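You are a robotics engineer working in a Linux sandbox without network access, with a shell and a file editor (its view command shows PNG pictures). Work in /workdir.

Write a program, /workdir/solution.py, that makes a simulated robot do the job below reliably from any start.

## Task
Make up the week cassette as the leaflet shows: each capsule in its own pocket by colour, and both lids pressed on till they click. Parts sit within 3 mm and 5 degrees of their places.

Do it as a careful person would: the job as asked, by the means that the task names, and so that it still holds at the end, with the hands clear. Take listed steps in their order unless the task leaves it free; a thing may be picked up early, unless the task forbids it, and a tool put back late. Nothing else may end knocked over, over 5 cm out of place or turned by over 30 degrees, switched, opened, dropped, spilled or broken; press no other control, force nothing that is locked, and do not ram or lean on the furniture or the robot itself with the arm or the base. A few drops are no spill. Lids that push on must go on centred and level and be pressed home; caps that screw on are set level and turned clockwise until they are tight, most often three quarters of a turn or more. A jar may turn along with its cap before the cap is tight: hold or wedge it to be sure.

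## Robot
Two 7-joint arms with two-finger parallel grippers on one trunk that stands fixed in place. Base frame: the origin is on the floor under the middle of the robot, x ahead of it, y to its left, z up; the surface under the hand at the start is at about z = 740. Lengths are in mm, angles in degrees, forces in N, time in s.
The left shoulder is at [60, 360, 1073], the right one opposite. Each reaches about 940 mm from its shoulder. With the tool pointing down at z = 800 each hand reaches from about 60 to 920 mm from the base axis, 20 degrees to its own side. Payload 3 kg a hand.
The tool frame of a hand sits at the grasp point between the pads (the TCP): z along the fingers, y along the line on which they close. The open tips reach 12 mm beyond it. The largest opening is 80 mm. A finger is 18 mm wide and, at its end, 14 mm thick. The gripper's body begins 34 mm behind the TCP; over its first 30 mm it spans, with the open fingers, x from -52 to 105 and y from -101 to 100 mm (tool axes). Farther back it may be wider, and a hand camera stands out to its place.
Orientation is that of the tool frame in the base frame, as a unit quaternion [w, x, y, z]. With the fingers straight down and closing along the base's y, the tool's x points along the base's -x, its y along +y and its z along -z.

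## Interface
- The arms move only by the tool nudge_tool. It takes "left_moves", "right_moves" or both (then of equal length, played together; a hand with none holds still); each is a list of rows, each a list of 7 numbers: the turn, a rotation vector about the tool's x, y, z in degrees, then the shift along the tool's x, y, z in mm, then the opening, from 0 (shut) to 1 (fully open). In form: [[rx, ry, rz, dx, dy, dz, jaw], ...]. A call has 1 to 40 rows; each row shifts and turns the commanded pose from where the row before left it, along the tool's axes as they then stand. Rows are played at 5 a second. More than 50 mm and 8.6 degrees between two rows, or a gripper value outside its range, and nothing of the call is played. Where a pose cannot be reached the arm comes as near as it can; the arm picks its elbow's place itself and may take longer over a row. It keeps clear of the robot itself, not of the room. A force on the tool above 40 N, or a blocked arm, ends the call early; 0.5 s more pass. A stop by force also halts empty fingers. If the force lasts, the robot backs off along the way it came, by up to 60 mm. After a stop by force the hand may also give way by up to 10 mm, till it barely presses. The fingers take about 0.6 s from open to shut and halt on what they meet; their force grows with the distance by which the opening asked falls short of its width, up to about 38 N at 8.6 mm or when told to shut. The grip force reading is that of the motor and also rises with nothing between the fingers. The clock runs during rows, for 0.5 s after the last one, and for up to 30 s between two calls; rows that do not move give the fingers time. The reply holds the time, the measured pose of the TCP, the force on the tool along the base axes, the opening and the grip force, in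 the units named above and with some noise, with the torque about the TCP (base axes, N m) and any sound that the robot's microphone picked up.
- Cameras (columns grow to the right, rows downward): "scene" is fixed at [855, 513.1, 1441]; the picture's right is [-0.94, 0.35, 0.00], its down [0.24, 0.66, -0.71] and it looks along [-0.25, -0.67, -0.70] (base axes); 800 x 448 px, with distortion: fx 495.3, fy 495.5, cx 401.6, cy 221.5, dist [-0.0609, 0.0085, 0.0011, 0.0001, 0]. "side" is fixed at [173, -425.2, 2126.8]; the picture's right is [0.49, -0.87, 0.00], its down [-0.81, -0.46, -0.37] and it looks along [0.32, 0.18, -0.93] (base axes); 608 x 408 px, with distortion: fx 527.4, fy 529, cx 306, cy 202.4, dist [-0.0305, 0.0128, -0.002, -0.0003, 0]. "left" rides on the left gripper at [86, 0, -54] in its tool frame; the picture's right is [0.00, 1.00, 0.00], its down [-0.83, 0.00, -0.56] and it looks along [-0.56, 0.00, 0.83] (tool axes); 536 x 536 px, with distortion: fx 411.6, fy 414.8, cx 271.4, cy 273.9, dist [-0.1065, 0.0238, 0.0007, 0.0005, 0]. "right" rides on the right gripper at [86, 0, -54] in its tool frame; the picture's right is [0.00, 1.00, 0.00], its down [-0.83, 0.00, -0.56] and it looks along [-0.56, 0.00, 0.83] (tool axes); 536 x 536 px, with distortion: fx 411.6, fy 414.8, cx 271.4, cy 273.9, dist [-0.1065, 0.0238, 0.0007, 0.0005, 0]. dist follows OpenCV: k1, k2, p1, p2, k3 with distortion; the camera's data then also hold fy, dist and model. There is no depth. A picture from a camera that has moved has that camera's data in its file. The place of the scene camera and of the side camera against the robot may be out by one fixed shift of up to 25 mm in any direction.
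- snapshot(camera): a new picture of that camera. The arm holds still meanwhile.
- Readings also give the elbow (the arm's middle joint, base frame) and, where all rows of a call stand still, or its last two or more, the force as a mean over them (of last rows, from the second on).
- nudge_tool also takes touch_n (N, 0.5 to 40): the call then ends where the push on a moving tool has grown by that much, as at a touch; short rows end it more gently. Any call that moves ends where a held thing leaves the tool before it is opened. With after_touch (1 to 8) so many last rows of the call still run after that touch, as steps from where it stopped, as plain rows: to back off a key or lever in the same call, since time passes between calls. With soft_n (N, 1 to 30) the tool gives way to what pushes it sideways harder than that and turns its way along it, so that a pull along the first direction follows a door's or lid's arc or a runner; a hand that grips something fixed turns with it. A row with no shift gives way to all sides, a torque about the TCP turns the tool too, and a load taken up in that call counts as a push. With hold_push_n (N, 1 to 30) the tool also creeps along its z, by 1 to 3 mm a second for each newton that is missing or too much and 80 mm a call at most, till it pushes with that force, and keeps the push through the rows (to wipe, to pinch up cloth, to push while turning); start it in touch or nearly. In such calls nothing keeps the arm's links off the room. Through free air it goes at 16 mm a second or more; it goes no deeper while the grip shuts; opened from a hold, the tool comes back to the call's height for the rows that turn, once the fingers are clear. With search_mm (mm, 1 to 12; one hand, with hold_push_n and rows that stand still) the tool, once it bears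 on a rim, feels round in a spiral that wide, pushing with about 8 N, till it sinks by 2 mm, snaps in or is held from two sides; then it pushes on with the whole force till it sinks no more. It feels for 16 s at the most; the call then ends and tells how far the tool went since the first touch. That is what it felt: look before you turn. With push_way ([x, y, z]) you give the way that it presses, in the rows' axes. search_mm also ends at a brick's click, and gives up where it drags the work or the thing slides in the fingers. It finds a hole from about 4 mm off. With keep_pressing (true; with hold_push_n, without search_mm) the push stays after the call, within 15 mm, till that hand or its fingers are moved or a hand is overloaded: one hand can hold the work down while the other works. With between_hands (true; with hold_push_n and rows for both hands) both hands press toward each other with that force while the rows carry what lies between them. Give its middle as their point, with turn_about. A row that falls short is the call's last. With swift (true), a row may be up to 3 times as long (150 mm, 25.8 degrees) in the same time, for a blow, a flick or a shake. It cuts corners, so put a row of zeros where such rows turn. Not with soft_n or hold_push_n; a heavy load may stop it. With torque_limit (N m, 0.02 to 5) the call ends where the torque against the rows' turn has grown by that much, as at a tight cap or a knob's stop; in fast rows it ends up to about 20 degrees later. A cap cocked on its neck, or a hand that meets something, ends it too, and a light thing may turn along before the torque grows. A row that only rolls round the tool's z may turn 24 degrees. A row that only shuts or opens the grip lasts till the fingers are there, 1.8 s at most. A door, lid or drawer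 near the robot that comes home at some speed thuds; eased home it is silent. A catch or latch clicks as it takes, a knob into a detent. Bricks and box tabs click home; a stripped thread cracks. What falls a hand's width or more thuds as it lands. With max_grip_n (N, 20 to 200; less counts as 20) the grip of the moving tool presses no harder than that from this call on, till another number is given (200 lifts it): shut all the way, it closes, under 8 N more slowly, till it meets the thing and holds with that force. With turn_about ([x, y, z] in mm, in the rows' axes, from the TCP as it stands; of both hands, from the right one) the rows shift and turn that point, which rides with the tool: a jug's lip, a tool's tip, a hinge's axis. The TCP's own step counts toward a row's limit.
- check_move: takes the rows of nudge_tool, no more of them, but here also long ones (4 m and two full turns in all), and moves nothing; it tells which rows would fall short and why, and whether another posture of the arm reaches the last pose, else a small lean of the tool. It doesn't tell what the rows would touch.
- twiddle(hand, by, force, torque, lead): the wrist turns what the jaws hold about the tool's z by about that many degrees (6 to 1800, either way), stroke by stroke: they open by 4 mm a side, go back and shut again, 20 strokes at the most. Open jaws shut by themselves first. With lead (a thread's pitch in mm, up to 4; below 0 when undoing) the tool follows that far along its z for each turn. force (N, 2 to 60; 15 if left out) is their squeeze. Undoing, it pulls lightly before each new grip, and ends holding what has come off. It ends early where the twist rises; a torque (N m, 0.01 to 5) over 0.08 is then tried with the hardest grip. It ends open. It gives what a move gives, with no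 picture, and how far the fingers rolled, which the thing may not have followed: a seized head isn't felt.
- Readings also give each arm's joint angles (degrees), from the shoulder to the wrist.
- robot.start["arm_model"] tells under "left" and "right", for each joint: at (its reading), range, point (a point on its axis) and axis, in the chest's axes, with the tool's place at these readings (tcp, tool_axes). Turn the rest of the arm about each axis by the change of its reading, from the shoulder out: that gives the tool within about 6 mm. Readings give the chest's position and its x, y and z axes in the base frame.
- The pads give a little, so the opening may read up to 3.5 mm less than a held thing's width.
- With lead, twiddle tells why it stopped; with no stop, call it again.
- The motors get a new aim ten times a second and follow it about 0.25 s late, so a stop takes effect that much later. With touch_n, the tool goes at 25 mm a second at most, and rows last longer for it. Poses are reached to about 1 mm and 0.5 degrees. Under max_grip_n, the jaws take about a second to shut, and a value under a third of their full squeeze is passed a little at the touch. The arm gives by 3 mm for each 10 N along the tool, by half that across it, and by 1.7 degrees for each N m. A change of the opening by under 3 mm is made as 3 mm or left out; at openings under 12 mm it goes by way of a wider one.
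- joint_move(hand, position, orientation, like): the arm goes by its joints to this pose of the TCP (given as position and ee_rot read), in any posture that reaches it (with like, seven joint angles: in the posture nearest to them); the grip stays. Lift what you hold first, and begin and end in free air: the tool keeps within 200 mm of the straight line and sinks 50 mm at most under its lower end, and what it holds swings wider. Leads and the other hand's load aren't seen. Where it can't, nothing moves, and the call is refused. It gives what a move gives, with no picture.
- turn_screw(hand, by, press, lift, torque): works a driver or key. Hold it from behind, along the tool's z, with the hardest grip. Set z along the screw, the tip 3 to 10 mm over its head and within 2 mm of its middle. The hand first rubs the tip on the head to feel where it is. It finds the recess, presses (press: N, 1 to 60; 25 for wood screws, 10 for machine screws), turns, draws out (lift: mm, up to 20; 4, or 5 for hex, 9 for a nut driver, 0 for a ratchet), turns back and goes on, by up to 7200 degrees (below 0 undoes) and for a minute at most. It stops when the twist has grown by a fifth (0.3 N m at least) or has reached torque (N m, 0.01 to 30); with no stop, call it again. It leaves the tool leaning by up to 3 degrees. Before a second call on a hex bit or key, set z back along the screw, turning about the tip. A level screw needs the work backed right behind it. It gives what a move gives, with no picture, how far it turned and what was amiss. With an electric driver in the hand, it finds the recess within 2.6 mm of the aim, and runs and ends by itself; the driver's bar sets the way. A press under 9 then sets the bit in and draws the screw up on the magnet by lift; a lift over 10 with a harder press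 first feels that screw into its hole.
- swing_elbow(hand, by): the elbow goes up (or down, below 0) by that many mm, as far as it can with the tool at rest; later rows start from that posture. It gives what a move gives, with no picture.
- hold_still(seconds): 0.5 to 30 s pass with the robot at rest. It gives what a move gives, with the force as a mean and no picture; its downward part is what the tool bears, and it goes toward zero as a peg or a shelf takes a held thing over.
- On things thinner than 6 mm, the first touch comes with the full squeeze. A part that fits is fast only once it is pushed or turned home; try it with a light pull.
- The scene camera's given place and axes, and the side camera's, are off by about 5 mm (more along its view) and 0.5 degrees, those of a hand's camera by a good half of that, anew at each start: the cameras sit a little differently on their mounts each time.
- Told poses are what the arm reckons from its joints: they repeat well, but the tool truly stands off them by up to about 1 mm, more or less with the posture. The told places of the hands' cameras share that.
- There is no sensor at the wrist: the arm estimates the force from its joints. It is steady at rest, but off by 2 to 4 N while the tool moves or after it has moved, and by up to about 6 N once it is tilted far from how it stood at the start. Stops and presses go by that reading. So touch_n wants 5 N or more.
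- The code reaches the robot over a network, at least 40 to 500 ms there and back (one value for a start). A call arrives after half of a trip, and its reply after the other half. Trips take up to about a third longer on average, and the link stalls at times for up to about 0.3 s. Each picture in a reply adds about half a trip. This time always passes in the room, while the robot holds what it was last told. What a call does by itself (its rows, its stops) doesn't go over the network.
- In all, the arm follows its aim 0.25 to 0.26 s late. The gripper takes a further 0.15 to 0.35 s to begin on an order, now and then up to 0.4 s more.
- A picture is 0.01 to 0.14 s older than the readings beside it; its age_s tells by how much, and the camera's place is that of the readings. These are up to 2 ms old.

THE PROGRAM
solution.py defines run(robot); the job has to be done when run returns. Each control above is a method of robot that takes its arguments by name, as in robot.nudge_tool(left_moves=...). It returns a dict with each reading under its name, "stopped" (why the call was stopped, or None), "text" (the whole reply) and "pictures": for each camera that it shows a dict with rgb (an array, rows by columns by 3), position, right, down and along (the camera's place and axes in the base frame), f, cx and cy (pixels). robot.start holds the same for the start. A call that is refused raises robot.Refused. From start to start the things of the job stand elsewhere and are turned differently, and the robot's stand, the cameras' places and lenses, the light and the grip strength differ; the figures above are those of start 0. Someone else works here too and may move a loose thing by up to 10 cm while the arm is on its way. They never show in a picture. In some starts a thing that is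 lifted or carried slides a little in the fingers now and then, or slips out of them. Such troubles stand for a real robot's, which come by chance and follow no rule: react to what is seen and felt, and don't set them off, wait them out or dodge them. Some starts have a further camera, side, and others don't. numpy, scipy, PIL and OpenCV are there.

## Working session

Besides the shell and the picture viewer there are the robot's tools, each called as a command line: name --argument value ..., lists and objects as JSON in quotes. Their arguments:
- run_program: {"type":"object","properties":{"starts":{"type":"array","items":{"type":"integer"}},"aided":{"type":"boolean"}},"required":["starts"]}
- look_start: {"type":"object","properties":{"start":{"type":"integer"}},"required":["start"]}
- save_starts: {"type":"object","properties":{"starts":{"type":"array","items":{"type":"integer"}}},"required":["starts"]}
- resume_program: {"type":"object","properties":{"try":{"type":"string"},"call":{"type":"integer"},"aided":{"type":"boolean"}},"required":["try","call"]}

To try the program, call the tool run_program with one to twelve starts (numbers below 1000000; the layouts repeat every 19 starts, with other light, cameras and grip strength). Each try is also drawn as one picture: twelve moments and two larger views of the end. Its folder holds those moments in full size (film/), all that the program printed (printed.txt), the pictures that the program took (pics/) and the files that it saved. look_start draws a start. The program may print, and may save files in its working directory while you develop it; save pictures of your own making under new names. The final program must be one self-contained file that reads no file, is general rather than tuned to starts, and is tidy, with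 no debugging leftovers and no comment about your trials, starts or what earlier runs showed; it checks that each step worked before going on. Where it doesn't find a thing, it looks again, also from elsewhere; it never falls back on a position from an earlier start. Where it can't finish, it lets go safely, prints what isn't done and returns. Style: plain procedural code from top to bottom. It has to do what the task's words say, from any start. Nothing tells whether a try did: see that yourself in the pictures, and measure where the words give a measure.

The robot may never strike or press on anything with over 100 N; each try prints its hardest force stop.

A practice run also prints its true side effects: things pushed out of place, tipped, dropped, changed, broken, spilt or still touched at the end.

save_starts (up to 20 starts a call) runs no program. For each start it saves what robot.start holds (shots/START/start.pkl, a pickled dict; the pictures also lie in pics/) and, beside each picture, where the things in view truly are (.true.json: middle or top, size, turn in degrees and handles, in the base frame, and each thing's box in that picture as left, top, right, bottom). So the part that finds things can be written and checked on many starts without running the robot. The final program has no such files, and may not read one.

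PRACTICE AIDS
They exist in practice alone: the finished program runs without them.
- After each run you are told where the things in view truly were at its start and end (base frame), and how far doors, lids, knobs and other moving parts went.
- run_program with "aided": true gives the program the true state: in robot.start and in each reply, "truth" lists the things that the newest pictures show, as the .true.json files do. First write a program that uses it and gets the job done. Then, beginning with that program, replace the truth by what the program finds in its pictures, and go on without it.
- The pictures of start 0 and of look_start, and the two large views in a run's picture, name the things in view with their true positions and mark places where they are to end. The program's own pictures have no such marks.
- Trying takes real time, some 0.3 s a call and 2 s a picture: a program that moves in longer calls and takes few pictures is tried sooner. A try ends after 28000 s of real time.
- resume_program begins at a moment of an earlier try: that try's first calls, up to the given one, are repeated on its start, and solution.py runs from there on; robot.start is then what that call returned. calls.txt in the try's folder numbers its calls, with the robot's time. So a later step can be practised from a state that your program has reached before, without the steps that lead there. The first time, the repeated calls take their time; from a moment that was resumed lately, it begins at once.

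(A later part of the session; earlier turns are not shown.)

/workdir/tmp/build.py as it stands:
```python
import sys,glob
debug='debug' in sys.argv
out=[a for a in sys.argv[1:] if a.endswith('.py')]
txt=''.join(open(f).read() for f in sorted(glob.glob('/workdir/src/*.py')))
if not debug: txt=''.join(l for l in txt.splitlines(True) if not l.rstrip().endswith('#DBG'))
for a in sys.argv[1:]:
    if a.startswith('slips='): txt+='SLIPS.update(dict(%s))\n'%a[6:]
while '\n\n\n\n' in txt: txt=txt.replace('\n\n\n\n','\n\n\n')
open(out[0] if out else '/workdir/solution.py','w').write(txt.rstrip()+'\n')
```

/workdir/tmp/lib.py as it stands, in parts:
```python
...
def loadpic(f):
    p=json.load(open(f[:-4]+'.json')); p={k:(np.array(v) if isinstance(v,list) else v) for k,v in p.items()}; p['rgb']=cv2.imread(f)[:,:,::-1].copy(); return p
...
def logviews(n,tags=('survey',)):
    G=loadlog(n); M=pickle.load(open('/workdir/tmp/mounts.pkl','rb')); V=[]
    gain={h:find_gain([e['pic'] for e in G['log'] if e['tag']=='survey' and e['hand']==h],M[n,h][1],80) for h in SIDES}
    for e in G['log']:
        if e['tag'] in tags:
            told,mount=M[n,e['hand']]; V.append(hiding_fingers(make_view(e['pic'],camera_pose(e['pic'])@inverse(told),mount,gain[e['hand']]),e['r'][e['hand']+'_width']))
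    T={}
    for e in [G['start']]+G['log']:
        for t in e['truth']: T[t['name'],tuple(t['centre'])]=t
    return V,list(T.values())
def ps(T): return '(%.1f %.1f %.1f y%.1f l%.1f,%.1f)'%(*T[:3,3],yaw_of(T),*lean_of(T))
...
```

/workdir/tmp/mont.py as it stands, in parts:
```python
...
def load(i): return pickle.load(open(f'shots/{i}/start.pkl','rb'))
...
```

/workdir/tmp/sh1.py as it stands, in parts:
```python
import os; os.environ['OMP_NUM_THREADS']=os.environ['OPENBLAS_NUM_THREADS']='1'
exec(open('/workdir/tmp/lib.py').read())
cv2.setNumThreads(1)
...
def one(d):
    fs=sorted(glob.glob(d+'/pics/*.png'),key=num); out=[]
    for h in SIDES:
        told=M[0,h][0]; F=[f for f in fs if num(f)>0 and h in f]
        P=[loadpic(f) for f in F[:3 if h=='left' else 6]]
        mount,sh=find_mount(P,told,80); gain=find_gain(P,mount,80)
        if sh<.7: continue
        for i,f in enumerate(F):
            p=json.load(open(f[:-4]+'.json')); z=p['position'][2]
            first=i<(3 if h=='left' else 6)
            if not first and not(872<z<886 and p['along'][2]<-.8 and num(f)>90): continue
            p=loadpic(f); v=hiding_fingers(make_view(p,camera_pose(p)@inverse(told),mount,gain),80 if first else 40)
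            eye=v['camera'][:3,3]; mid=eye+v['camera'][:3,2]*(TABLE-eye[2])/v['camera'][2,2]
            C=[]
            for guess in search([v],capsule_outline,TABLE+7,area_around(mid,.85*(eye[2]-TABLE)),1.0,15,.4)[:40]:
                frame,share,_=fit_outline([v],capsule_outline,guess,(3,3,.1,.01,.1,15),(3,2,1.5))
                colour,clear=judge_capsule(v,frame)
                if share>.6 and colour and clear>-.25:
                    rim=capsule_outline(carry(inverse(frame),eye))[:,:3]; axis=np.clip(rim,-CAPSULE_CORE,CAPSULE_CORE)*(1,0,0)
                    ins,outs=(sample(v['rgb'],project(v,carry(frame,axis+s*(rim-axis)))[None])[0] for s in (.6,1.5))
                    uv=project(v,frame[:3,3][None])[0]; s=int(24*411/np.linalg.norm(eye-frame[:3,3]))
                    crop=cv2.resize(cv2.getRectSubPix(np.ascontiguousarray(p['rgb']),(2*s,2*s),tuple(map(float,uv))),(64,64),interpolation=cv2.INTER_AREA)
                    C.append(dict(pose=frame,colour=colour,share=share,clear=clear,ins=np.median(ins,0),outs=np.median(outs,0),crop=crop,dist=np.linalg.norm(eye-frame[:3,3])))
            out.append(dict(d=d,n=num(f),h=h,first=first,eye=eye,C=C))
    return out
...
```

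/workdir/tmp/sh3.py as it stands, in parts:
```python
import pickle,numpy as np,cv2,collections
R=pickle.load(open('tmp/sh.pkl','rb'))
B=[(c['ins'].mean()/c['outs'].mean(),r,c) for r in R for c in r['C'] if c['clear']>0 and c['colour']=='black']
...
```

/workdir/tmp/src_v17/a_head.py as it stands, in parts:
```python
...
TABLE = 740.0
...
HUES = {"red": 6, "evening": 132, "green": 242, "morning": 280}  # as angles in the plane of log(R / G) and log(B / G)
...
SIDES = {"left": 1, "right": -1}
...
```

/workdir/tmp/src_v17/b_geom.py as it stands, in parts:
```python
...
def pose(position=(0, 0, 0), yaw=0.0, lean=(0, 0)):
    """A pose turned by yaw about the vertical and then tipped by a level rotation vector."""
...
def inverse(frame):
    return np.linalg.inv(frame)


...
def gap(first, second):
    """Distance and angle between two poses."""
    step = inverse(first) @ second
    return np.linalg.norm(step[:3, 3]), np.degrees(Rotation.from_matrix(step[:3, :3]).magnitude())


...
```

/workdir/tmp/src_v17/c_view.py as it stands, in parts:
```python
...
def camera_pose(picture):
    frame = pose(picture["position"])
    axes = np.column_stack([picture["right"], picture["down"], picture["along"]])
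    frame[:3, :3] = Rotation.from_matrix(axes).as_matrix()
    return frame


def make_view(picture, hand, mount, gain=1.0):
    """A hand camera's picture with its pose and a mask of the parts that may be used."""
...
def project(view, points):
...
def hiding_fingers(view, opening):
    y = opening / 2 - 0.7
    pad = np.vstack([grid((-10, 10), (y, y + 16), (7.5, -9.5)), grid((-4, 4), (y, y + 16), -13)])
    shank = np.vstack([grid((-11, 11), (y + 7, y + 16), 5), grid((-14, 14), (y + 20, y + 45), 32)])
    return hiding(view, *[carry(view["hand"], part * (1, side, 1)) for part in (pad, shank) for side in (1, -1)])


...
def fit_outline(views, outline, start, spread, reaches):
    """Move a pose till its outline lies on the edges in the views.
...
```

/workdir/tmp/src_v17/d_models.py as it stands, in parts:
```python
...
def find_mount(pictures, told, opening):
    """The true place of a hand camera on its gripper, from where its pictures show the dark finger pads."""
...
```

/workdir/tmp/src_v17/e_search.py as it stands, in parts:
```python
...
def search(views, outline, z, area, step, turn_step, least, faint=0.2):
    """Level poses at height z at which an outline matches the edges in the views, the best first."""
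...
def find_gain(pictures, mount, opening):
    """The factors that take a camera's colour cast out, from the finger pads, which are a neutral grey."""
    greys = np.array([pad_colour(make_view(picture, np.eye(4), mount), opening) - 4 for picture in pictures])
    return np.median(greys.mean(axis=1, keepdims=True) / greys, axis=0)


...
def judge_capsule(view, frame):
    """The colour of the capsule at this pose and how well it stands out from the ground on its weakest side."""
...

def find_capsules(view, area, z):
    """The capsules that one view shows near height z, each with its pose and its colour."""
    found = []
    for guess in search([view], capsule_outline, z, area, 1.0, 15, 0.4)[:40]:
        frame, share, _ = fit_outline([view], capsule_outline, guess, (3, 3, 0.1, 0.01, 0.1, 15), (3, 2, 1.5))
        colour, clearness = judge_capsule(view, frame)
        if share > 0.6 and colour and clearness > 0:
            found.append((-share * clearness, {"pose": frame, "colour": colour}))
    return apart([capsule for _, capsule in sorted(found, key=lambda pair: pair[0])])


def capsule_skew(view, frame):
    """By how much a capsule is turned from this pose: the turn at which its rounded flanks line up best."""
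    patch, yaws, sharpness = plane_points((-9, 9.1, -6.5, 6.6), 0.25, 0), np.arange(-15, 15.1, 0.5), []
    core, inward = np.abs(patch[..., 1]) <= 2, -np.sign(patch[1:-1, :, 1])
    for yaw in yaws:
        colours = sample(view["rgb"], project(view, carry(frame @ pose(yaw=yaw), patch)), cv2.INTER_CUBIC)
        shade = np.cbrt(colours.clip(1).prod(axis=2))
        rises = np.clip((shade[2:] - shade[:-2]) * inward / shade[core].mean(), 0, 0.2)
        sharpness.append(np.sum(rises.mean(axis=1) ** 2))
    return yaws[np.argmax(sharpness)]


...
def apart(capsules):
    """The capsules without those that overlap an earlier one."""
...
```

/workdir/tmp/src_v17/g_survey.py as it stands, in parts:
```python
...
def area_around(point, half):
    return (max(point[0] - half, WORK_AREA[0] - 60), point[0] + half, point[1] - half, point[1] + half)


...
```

View /workdir/tmp/o.png

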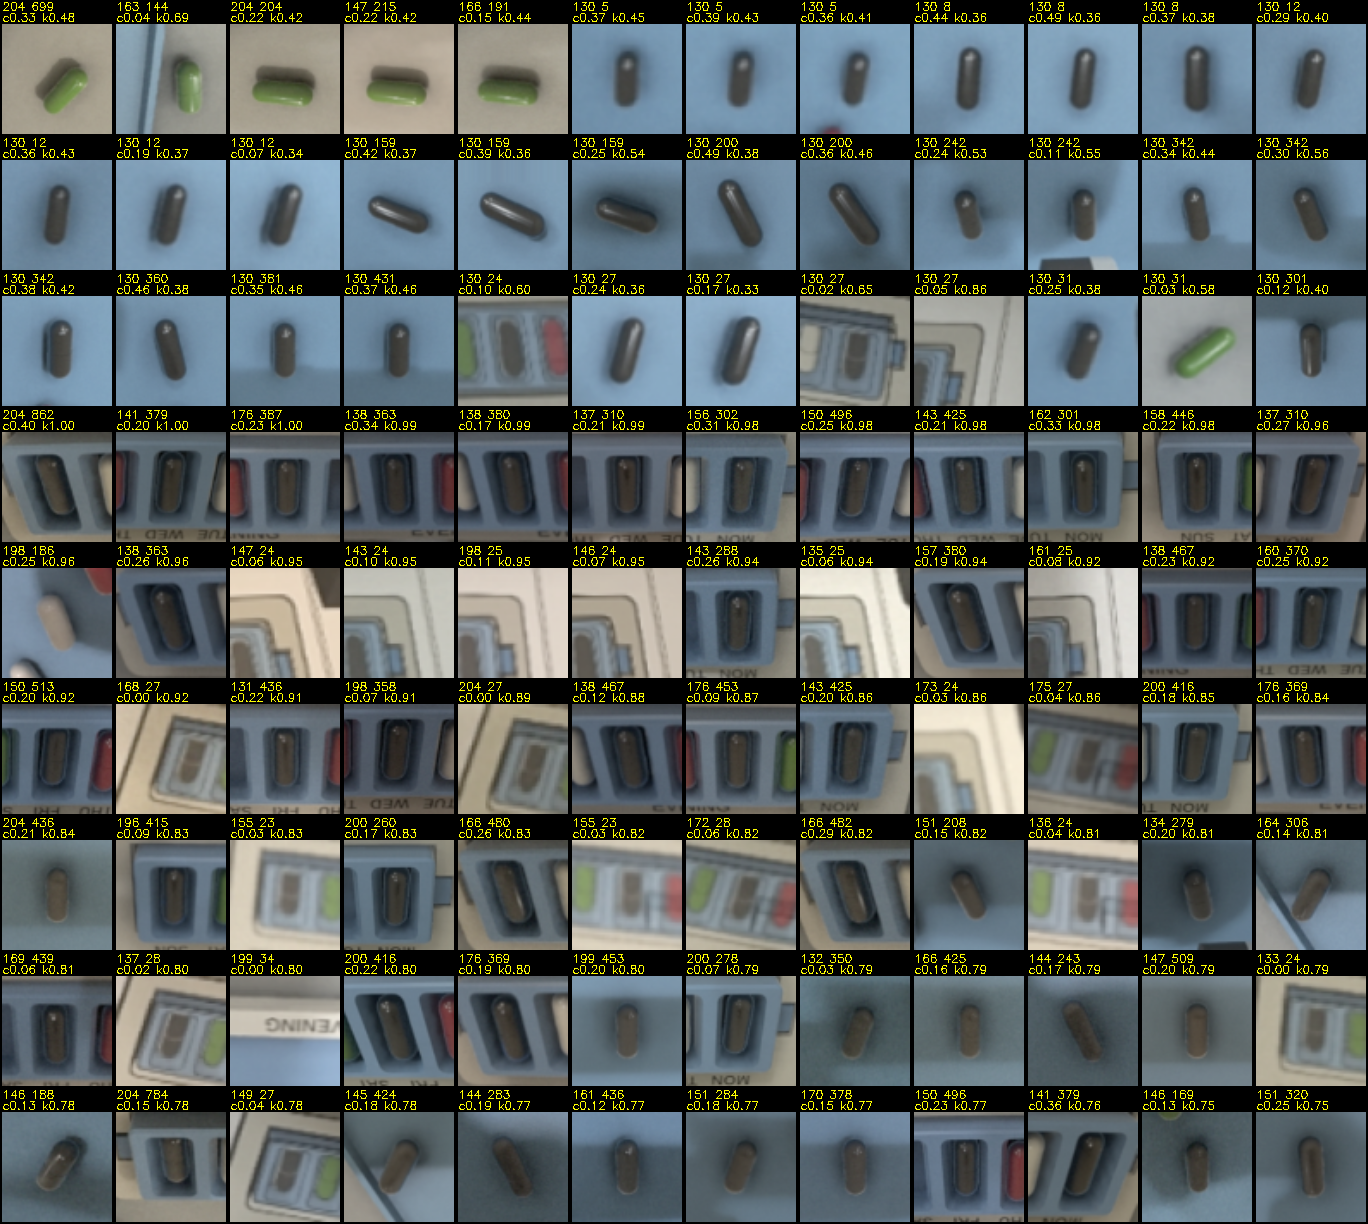

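```bash
cd /workdir && grep -n "def find_capsules" src/*.py && cp -r src tmp/src_v17b && python3 - <<'E'
import glob
f=[f for f in glob.glob('src/*.py') if 'def find_capsules' in open(f).read()][0]
s=open(f).read()
a=s.index('def find_capsules'); b=s.index('def capsule_skew')
print(s[a:b])
new='''def fit_capsule(view, guess):
    """Merit, pose and colour of the capsule at about this pose; the colour is None where there is none."""
    frame, share, _ = fit_outline([view], capsule_outline, guess, (3, 3, 0.1, 0.01, 0.1, 15), (3, 2, 1.5))
    colour, clearness = judge_capsule(view, frame)
    return share * clearness, frame, colour if share > 0.6 and clearness > 0 else None


def find_capsules(view, area, z):
    """The capsules that one view shows near height z, each with its pose and its colour.

    What looks like a black one may be the shadow of a red or green one right beside it; that one then counts.
    """
    fits = [fit_capsule(view, guess) for guess in search([view], capsule_outline, z, area, 1.0, 15, 0.4)[:40]]
    flanks = [fit_capsule(view, frame @ pose((0, aside, 0)))
              for _, frame, colour in fits if colour == "black" for aside in (6.5, -6.5)]
    fits += [fit for fit in flanks if fit[2] in HUES]
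    fits.sort(key=lambda fit: (fit[2] not in HUES, -fit[0]))
    return apart([{"pose": frame, "colour": colour} for _, frame, colour in fits if colour])


'''
open(f,'w').write(s[:a]+new+s[b:])
E
python3 tmp/c204.py | cut -c1-90
```

```text
src/e_search.py:275:def find_capsules(view, area, z):
def find_capsules(view, area, z):
    """The capsules that one view shows near height z, each with its pose and its colour."""
    found = []
    for guess in search([view], capsule_outline, z, area, 1.0, 15, 0.4)[:40]:
        frame, share, _ = fit_outline([view], capsule_outline, guess, (3, 3, 0.1, 0.01, 0.1, 15), (3, 2, 1.5))
        colour, clearness = judge_capsule(view, frame)
        if share > 0.6 and colour and clearness > 0:
            found.append((-share * clearness, {"pose": frame, "colour": colour}))
    return apart([capsule for _, capsule in sorted(found, key=lambda pair: pair[0])])



left 1.0 [ 1.76 -2.09  2.42] [0.91 0.97 1.14]
right 1.0 [-2.28  0.61  4.76] [0.9  0.98 1.16]
(537.2 251.7 744.7 y63.0 l0.0,-0.0)
742 r green (536.5 250.4 747.0 y63.3 l-0.0,0.0) hue 242 sat 0.66 [67. 92. 51.] clear 0.20 
5 l green (536.1 252.8 747.0 y63.1 l0.0,-0.0) hue 240 sat 0.74 [ 85. 123.  65.] clear 0.35
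8 l none
12 l none
44 l green (536.4 253.2 747.0 y61.1 l0.0,-0.0) hue 239 sat 0.68 [ 79. 111.  62.] clear 0.3
48 l green (537.4 253.6 747.0 y65.2 l0.0,-0.0) hue 240 sat 0.77 [ 77. 114.  59.] clear 0.3
51 l green (537.7 252.9 747.0 y64.4 l0.0,-0.0) hue 241 sat 0.73 [ 71. 101.  53.] clear 0.2
79 l green (536.5 252.7 747.0 y62.3 l-0.0,0.0) hue 241 sat 0.73 [ 80. 114.  60.] clear 0.3
82 l none
165 r green (537.2 249.3 747.0 y63.7 l-0.0,0.0) hue 238 sat 0.55 [56. 75. 47.] clear 0.02 
167 r none
204 r green (538.2 250.4 747.0 y63.5 l-0.0,0.0) hue 242 sat 0.58 [54. 71. 42.] clear 0.06 
206 r none
222 r none
326 r green (536.6 250.0 747.0 y63.6 l0.0,0.0) hue 241 sat 0.70 [69. 97. 53.] clear 0.24 d
331 l green (536.3 253.4 747.0 y62.2 l-0.0,0.0) hue 240 sat 0.68 [ 85. 119.  66.] clear 0.
335 l green (537.5 253.6 747.0 y64.8 l0.0,-0.0) hue 241 sat 0.83 [ 68. 102.  49.] clear 0.
338 l green (537.8 252.5 747.0 y63.9 l0.0,-0.0) hue 242 sat 0.76 [65. 93. 47.] clear 0.27 
464 l green (536.3 253.4 747.0 y63.0 l-0.0,0.0) hue 240 sat 0.66 [ 89. 124.  70.] clear 0.
467 l green (537.1 253.7 747.0 y65.0 l0.0,-0.0) hue 241 sat 0.79 [ 85. 124.  62.] clear 0.
470 l green (537.7 253.1 747.0 y63.4 l0.0,-0.0) hue 241 sat 0.74 [ 69. 100.  52.] clear 0.
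541 l green (537.2 253.5 747.0 y63.1 l0.0,-0.0) hue 240 sat 0.74 [65. 94. 50.] clear 0.31 
544 l green (536.3 253.3 747.0 y63.4 l-0.0,0.0) hue 240 sat 0.70 [ 86. 122.  67.] clear 0.
547 l green (537.3 253.7 747.0 y64.8 l0.0,-0.0) hue 241 sat 0.82 [67. 99. 48.] clear 0.37 
550 l green (537.6 253.0 747.0 y63.6 l0.0,-0.0) hue 241 sat 0.75 [68. 98. 51.] clear 0.31 
620 l green (536.3 253.5 747.0 y63.6 l-0.0,0.0) hue 240 sat 0.68 [ 91. 128.  71.] clear 0.
623 l green (537.8 253.9 747.0 y63.9 l0.0,-0.0) hue 241 sat 0.79 [ 75. 109.  55.] clear 0.
626 l none
661 l green (536.2 252.8 747.0 y63.1 l-0.0,0.0) hue 242 sat 0.72 [ 87. 122.  65.] clear 0.
664 l green (537.2 253.3 747.0 y64.0 l0.0,-0.0) hue 240 sat 0.79 [ 78. 115.  58.] clear 0.
699 r green (537.1 250.3 747.0 y63.5 l0.0,-0.0) hue 241 sat 0.65 [62. 84. 47.] clear 0.12 
704 l green (536.5 253.0 747.0 y63.3 l0.0,-0.0) hue 240 sat 0.73 [ 87. 126.  66.] clear 0.
707 l none
710 l green (537.4 253.0 747.0 y62.7 l0.0,-0.0) hue 241 sat 0.71 [65. 91. 49.] clear 0.26 
742 r green (536.5 250.4 747.0 y63.3 l-0.0,0.0) hue 242 sat 0.66 [67. 92. 51.] clear 0.20 
744 r green (536.0 250.5 747.0 y61.8 l-0.0,0.0) hue 243 sat 0.50 [57. 72. 46.] clear 0.06 
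```

```bash
cd /workdir && cat > tmp/sh4.py <<'E'
import os; os.environ['OMP_NUM_THREADS']=os.environ['OPENBLAS_NUM_THREADS']='1'
exec(open('/workdir/tmp/lib.py').read())
cv2.setNumThreads(1)
from multiprocessing import Pool
M=pickle.load(open('tmp/mounts.pkl','rb')); R=pickle.load(open('tmp/sh.pkl','rb'))
num=lambda f:int(f.split('/')[-1].split('_')[0])
def one(d):
    fs=sorted(glob.glob(d+'/pics/*.png'),key=num); out=[]
    for h in SIDES:
        told=M[0,h][0]; F=[f for f in fs if num(f)>0 and h in f]
        P=[loadpic(f) for f in F[:3 if h=='left' else 6]]
        mount,sh=find_mount(P,told,80); gain=find_gain(P,mount,80)
        for r in R:
            if r['d']!=d or r['h']!=h: continue
            p=loadpic([f for f in F if num(f)==r['n']][0]); v=hiding_fingers(make_view(p,camera_pose(p)@inverse(told),mount,gain),80 if r['first'] else 40)
            eye=v['camera'][:3,3]; mid=eye+v['camera'][:3,2]*(TABLE-eye[2])/v['camera'][2,2]
            new=find_capsules(v,area_around(mid,.85*(eye[2]-TABLE)),TABLE+7)
            old=apart(sorted([c for c in r['C'] if c['clear']>0],key=lambda c:-c['clear']*c['share']))
            for tag,A,B in (('lost',old,new),('new',new,old)):
                for a in A:
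                    if not any(b['colour']==a['colour'] and gap(a['pose'],b['pose'])[0]<1 for b in B):
                        uv=project(v,a['pose'][:3,3][None])[0]; s=int(24*411/np.linalg.norm(eye-a['pose'][:3,3]))
                        out.append((d[-3:],r['n'],tag,a['colour'],cv2.resize(cv2.getRectSubPix(np.ascontiguousarray(p['rgb']),(2*s,2*s),tuple(map(float,uv))),(110,110))))
    return out
D=sorted({r['d'] for r in R})
with Pool(2) as p: O=sum(p.map(one,D,1),[])
print(len(O)); tiles=[]
for d,n,tag,col,crop in O[:120]:
    t=np.pad((255*(crop/255.)**.7).astype(np.uint8),((24,2),(2,2),(0,0)))
    cv2.putText(t,'%s %d'%(d,n),(2,10),0,.38,(255,255,0),1); cv2.putText(t,tag+' '+col,(2,21),0,.38,(255,255,0),1); tiles.append(t)
while len(tiles)%12: tiles.append(tiles[0]*0)
cv2.imwrite('tmp/o.png',np.vstack([np.hstack(tiles[i:i+12]) for i in range(0,len(tiles),12)])[:,:,::-1])
E
time python3 tmp/sh4.py
```

```text
6
real	3m22.209s
user	6m32.923s
sys	0m5.139s
```

View /workdir/tmp/o.png

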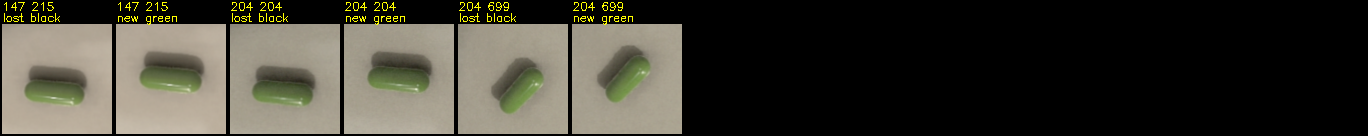

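```bash
cd /workdir && cat > tmp/sh5.py <<'E'
exec(open('/workdir/tmp/lib.py').read())
M=pickle.load(open('tmp/mounts.pkl','rb')); R=pickle.load(open('tmp/sh.pkl','rb'))
num=lambda f:int(f.split('/')[-1].split('_')[0])
for st,n in (('166',191),('163',144),('130',31),('147',215)):
    r=[r for r in R if r['d'].endswith(st) and r['n']==n][0]; h=r['h']
    F=[f for f in sorted(glob.glob(r['d']+'/pics/*.png'),key=num) if num(f)>0 and h in f]; told=M[0,h][0]
    P=[loadpic(f) for f in F[:3 if h=='left' else 6]]
    mount,sh=find_mount(P,told,80); gain=find_gain(P,mount,80)
    p=loadpic([f for f in F if num(f)==n][0]); v=hiding_fingers(make_view(p,camera_pose(p)@inverse(told),mount,gain),40)
    for c in r['C']:
        if c['colour']=='black' and c['clear']>0 and c['outs'][2]<1.15*c['outs'][0]:
            print(st,n,ps(c['pose']),round(c['clear'],2))
            for a in (6.5,-6.5):
                frame,share,_=fit_outline([v],capsule_outline,c['pose']@pose((0,a,0)),(3,3,.1,.01,.1,15),(3,2,1.5))
                print('   ',ps(frame),round(share,2),judge_capsule(v,frame))
E
python3 tmp/sh5.py
```

```text
166 191 (542.5 245.2 747.0 y58.3 l-0.0,0.0) 0.15
    (537.3 250.5 747.0 y63.9 l-0.0,0.0) 1.0 ('green', np.float64(-0.021407112120097882))
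    (548.7 242.5 747.0 y61.8 l0.0,-0.0) 0.32 ('black', np.float64(-0.36574598574413214))
163 144 (576.3 26.3 747.0 y89.0 l-0.0,0.0) 0.04
    (570.5 27.7 747.0 y95.9 l-0.0,-0.0) 0.82 ('green', np.float64(-0.18333152103954936))
    (582.3 25.7 747.0 y85.6 l0.0,-0.0) 0.5 ('black', np.float64(-0.2892715590512882))
130 31 (465.1 161.3 747.0 y130.1 l-0.0,-0.0) 0.03
    (459.3 156.0 747.0 y131.0 l-0.0,-0.0) 0.35 ('black', np.float64(-0.31086294676863185))
    (470.4 168.8 747.0 y129.4 l-0.0,-0.0) 0.5 (None, 0.0)
147 215 (543.3 246.0 747.0 y62.1 l-0.0,0.0) 0.22
    (537.6 250.5 747.0 y63.5 l-0.0,0.0) 1.0 ('green', np.float64(0.03061954498384928))
    (547.9 244.4 747.0 y64.8 l-0.0,0.0) 0.35 ('black', np.float64(-0.22266798618663947))
```

```bash
cd /workdir && python3 - <<'E'
f='src/e_search.py'; s=open(f).read()
s=s.replace('def fit_capsule(view, guess):','def fit_capsule(view, guess, least=0.0):')
s=s.replace('colour if share > 0.6 and clearness > 0 else None','colour if share > 0.6 and clearness > least else None')
s=s.replace('fit_capsule(view, frame @ pose((0, aside, 0)))','fit_capsule(view, frame @ pose((0, aside, 0)), -0.1)')
open(f,'w').write(s)
E
python3 tmp/sh4.py
```

```text
8
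```

View /workdir/tmp/o.png

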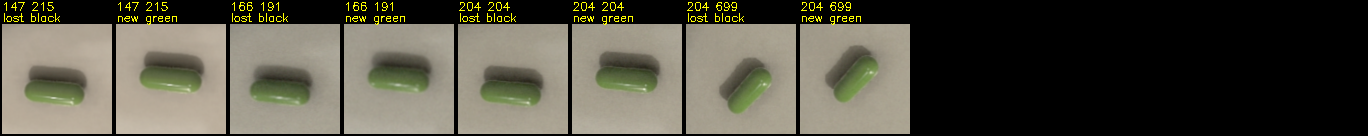

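```bash
cd /workdir && python3 tmp/build.py && python3 tmp/lint.py | tail -n 5; diff tmp/final_v17.py solution.py; python3 -m py_compile solution.py && cp solution.py tmp/final_v18.py && rm -rf __pycache__; cat tmp/jd.py; cat tmp/rs.py
```

```text
633a634,640
> def fit_capsule(view, guess, least=0.0):
>     """Merit, pose and colour of the capsule at about this pose; the colour is None where there is none."""
>     frame, share, _ = fit_outline([view], capsule_outline, guess, (3, 3, 0.1, 0.01, 0.1, 15), (3, 2, 1.5))
>     colour, clearness = judge_capsule(view, frame)
>     return share * clearness, frame, colour if share > 0.6 and clearness > least else None
> 
> 
635,642c642,651
<     """The capsules that one view shows near height z, each with its pose and its colour."""
<     found = []
<     for guess in search([view], capsule_outline, z, area, 1.0, 15, 0.4)[:40]:
<         frame, share, _ = fit_outline([view], capsule_outline, guess, (3, 3, 0.1, 0.01, 0.1, 15), (3, 2, 1.5))
<         colour, clearness = judge_capsule(view, frame)
<         if share > 0.6 and colour and clearness > 0:
<             found.append((-share * clearness, {"pose": frame, "colour": colour}))
<     return apart([capsule for _, capsule in sorted(found, key=lambda pair: pair[0])])
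---
>     """The capsules that one view shows near height z, each with its pose and its colour.
> 
>     What looks like a black one may be the shadow of a red or green one right beside it; that one then counts.
>     """
>     fits = [fit_capsule(view, guess) for guess in search([view], capsule_outline, z, area, 1.0, 15, 0.4)[:40]]
>     flanks = [fit_capsule(view, frame @ pose((0, aside, 0)), -0.1)
>               for _, frame, colour in fits if colour == "black" for aside in (6.5, -6.5)]
>     fits += [fit for fit in flanks if fit[2] in HUES]
>     fits.sort(key=lambda fit: (fit[2] not in HUES, -fit[0]))
>     return apart([{"pose": frame, "colour": colour} for _, frame, colour in fits if colour])
import sys,numpy as np
# line: start | cassette x y yaw | morning x y yaw | evening x y yaw | 13 x (x y yaw) in the listed order
ORDER='GRGRGWWKWKRKG'; PLAN={1:'GRGRGWW',-1:'KWKRKGK'}
def w(a,p): return (a+p/2)%p-p/2
for l in sys.stdin:
    if not l.strip(): continue
    v=np.array(l.replace('|',' ').split(),float); n=int(v[0]); v=v[1:].reshape(-1,3); c=v[0]; assert len(v)==16,(n,len(v))
    def loc(p,o,yaw): a=np.radians(yaw); return np.array([[np.cos(a),np.sin(a)],[-np.sin(a),np.cos(a)]])@(p[:2]-o[:2])
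    s=[(loc(v[i],c,c[2])-(-4,y),w(v[i,2]-c[2],360)) for i,y in ((1,30),(2,-30))]
    D=[];S=[];bad=[];seen=set()
    for k,t in zip(ORDER,v[3:]):
        p=loc(t,c,c[2]); r=int(np.sign(p[1])); i=int(round(p[0]/22))+3; d=p-(22*(i-3),30*r); seen.add((r,i))
        st=v[1 if r>0 else 2]; ds=loc(t,st,st[2])-(22*(i-3)+4,0)
        if PLAN[r][i]!=k: bad.append((k,r,i))
        D.append((np.hypot(*d),np.hypot(*ds),*d)); S.append(abs(w(t[2]-c[2]-90,180)))
    D=np.array(D)
    print(n,'strips %.1f mm %d deg'%(max(np.hypot(*a) for a,b in s),max(abs(b) for a,b in s)),'| capsules worst %.1f (to strip %.1f) mm, %d deg'%(D[:,0].max(),D[:,1].max(),max(S)),'max |dx| %.1f |dy| %.1f'%tuple(np.abs(D[:,2:]).max(0)),'wrong',bad,'pockets',len(seen))
import glob,json,numpy as np
for n in range(142,154):
    d='/workdir/runs/060_start%d/'%n
    P=[(int(f.split('/')[-1][:3]),f.split('_')[-1][:-5],json.load(open(f))['position']) for f in sorted(glob.glob(d+'pics/*.json')) if not f.split('/')[-1].startswith('000')]
    S=[l.split() for l in open(d+'calls.txt') if 'snapshot' in l]
    groups=[]
    for i,p in enumerate(P):
        if p[2][2]>930:
            if groups and i-groups[-1][-1]<=1: groups[-1].append(i)
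            else: groups.append([i])
    print(n,[(P[g[0]][0],len(g),'call '+S[g[0]][0],S[g[0]][1]+'s') for g in groups if len(g)>=3], 'end',S[-1][1])Traceback (most recent call last):
  File "/workdir/tmp/lint.py", line 2, in <module>
    src=open(sys.argv[1]).read(); T=ast.parse(src)
             ~~~~~~~~^^^
IndexError: list index out of range
```

```bash
cd /workdir && python3 tmp/lint.py solution.py | tail -n 6; cmp solution.py tmp/final_v18.py && wc -l solution.py
```

```text
unused top ['run']
unused in drawing_outline {'eye'}
unused in find_mount {'eye'}
UNDEFINED in park {'suppress'}
1979 lines; 0 over 120
1979 solution.py
```

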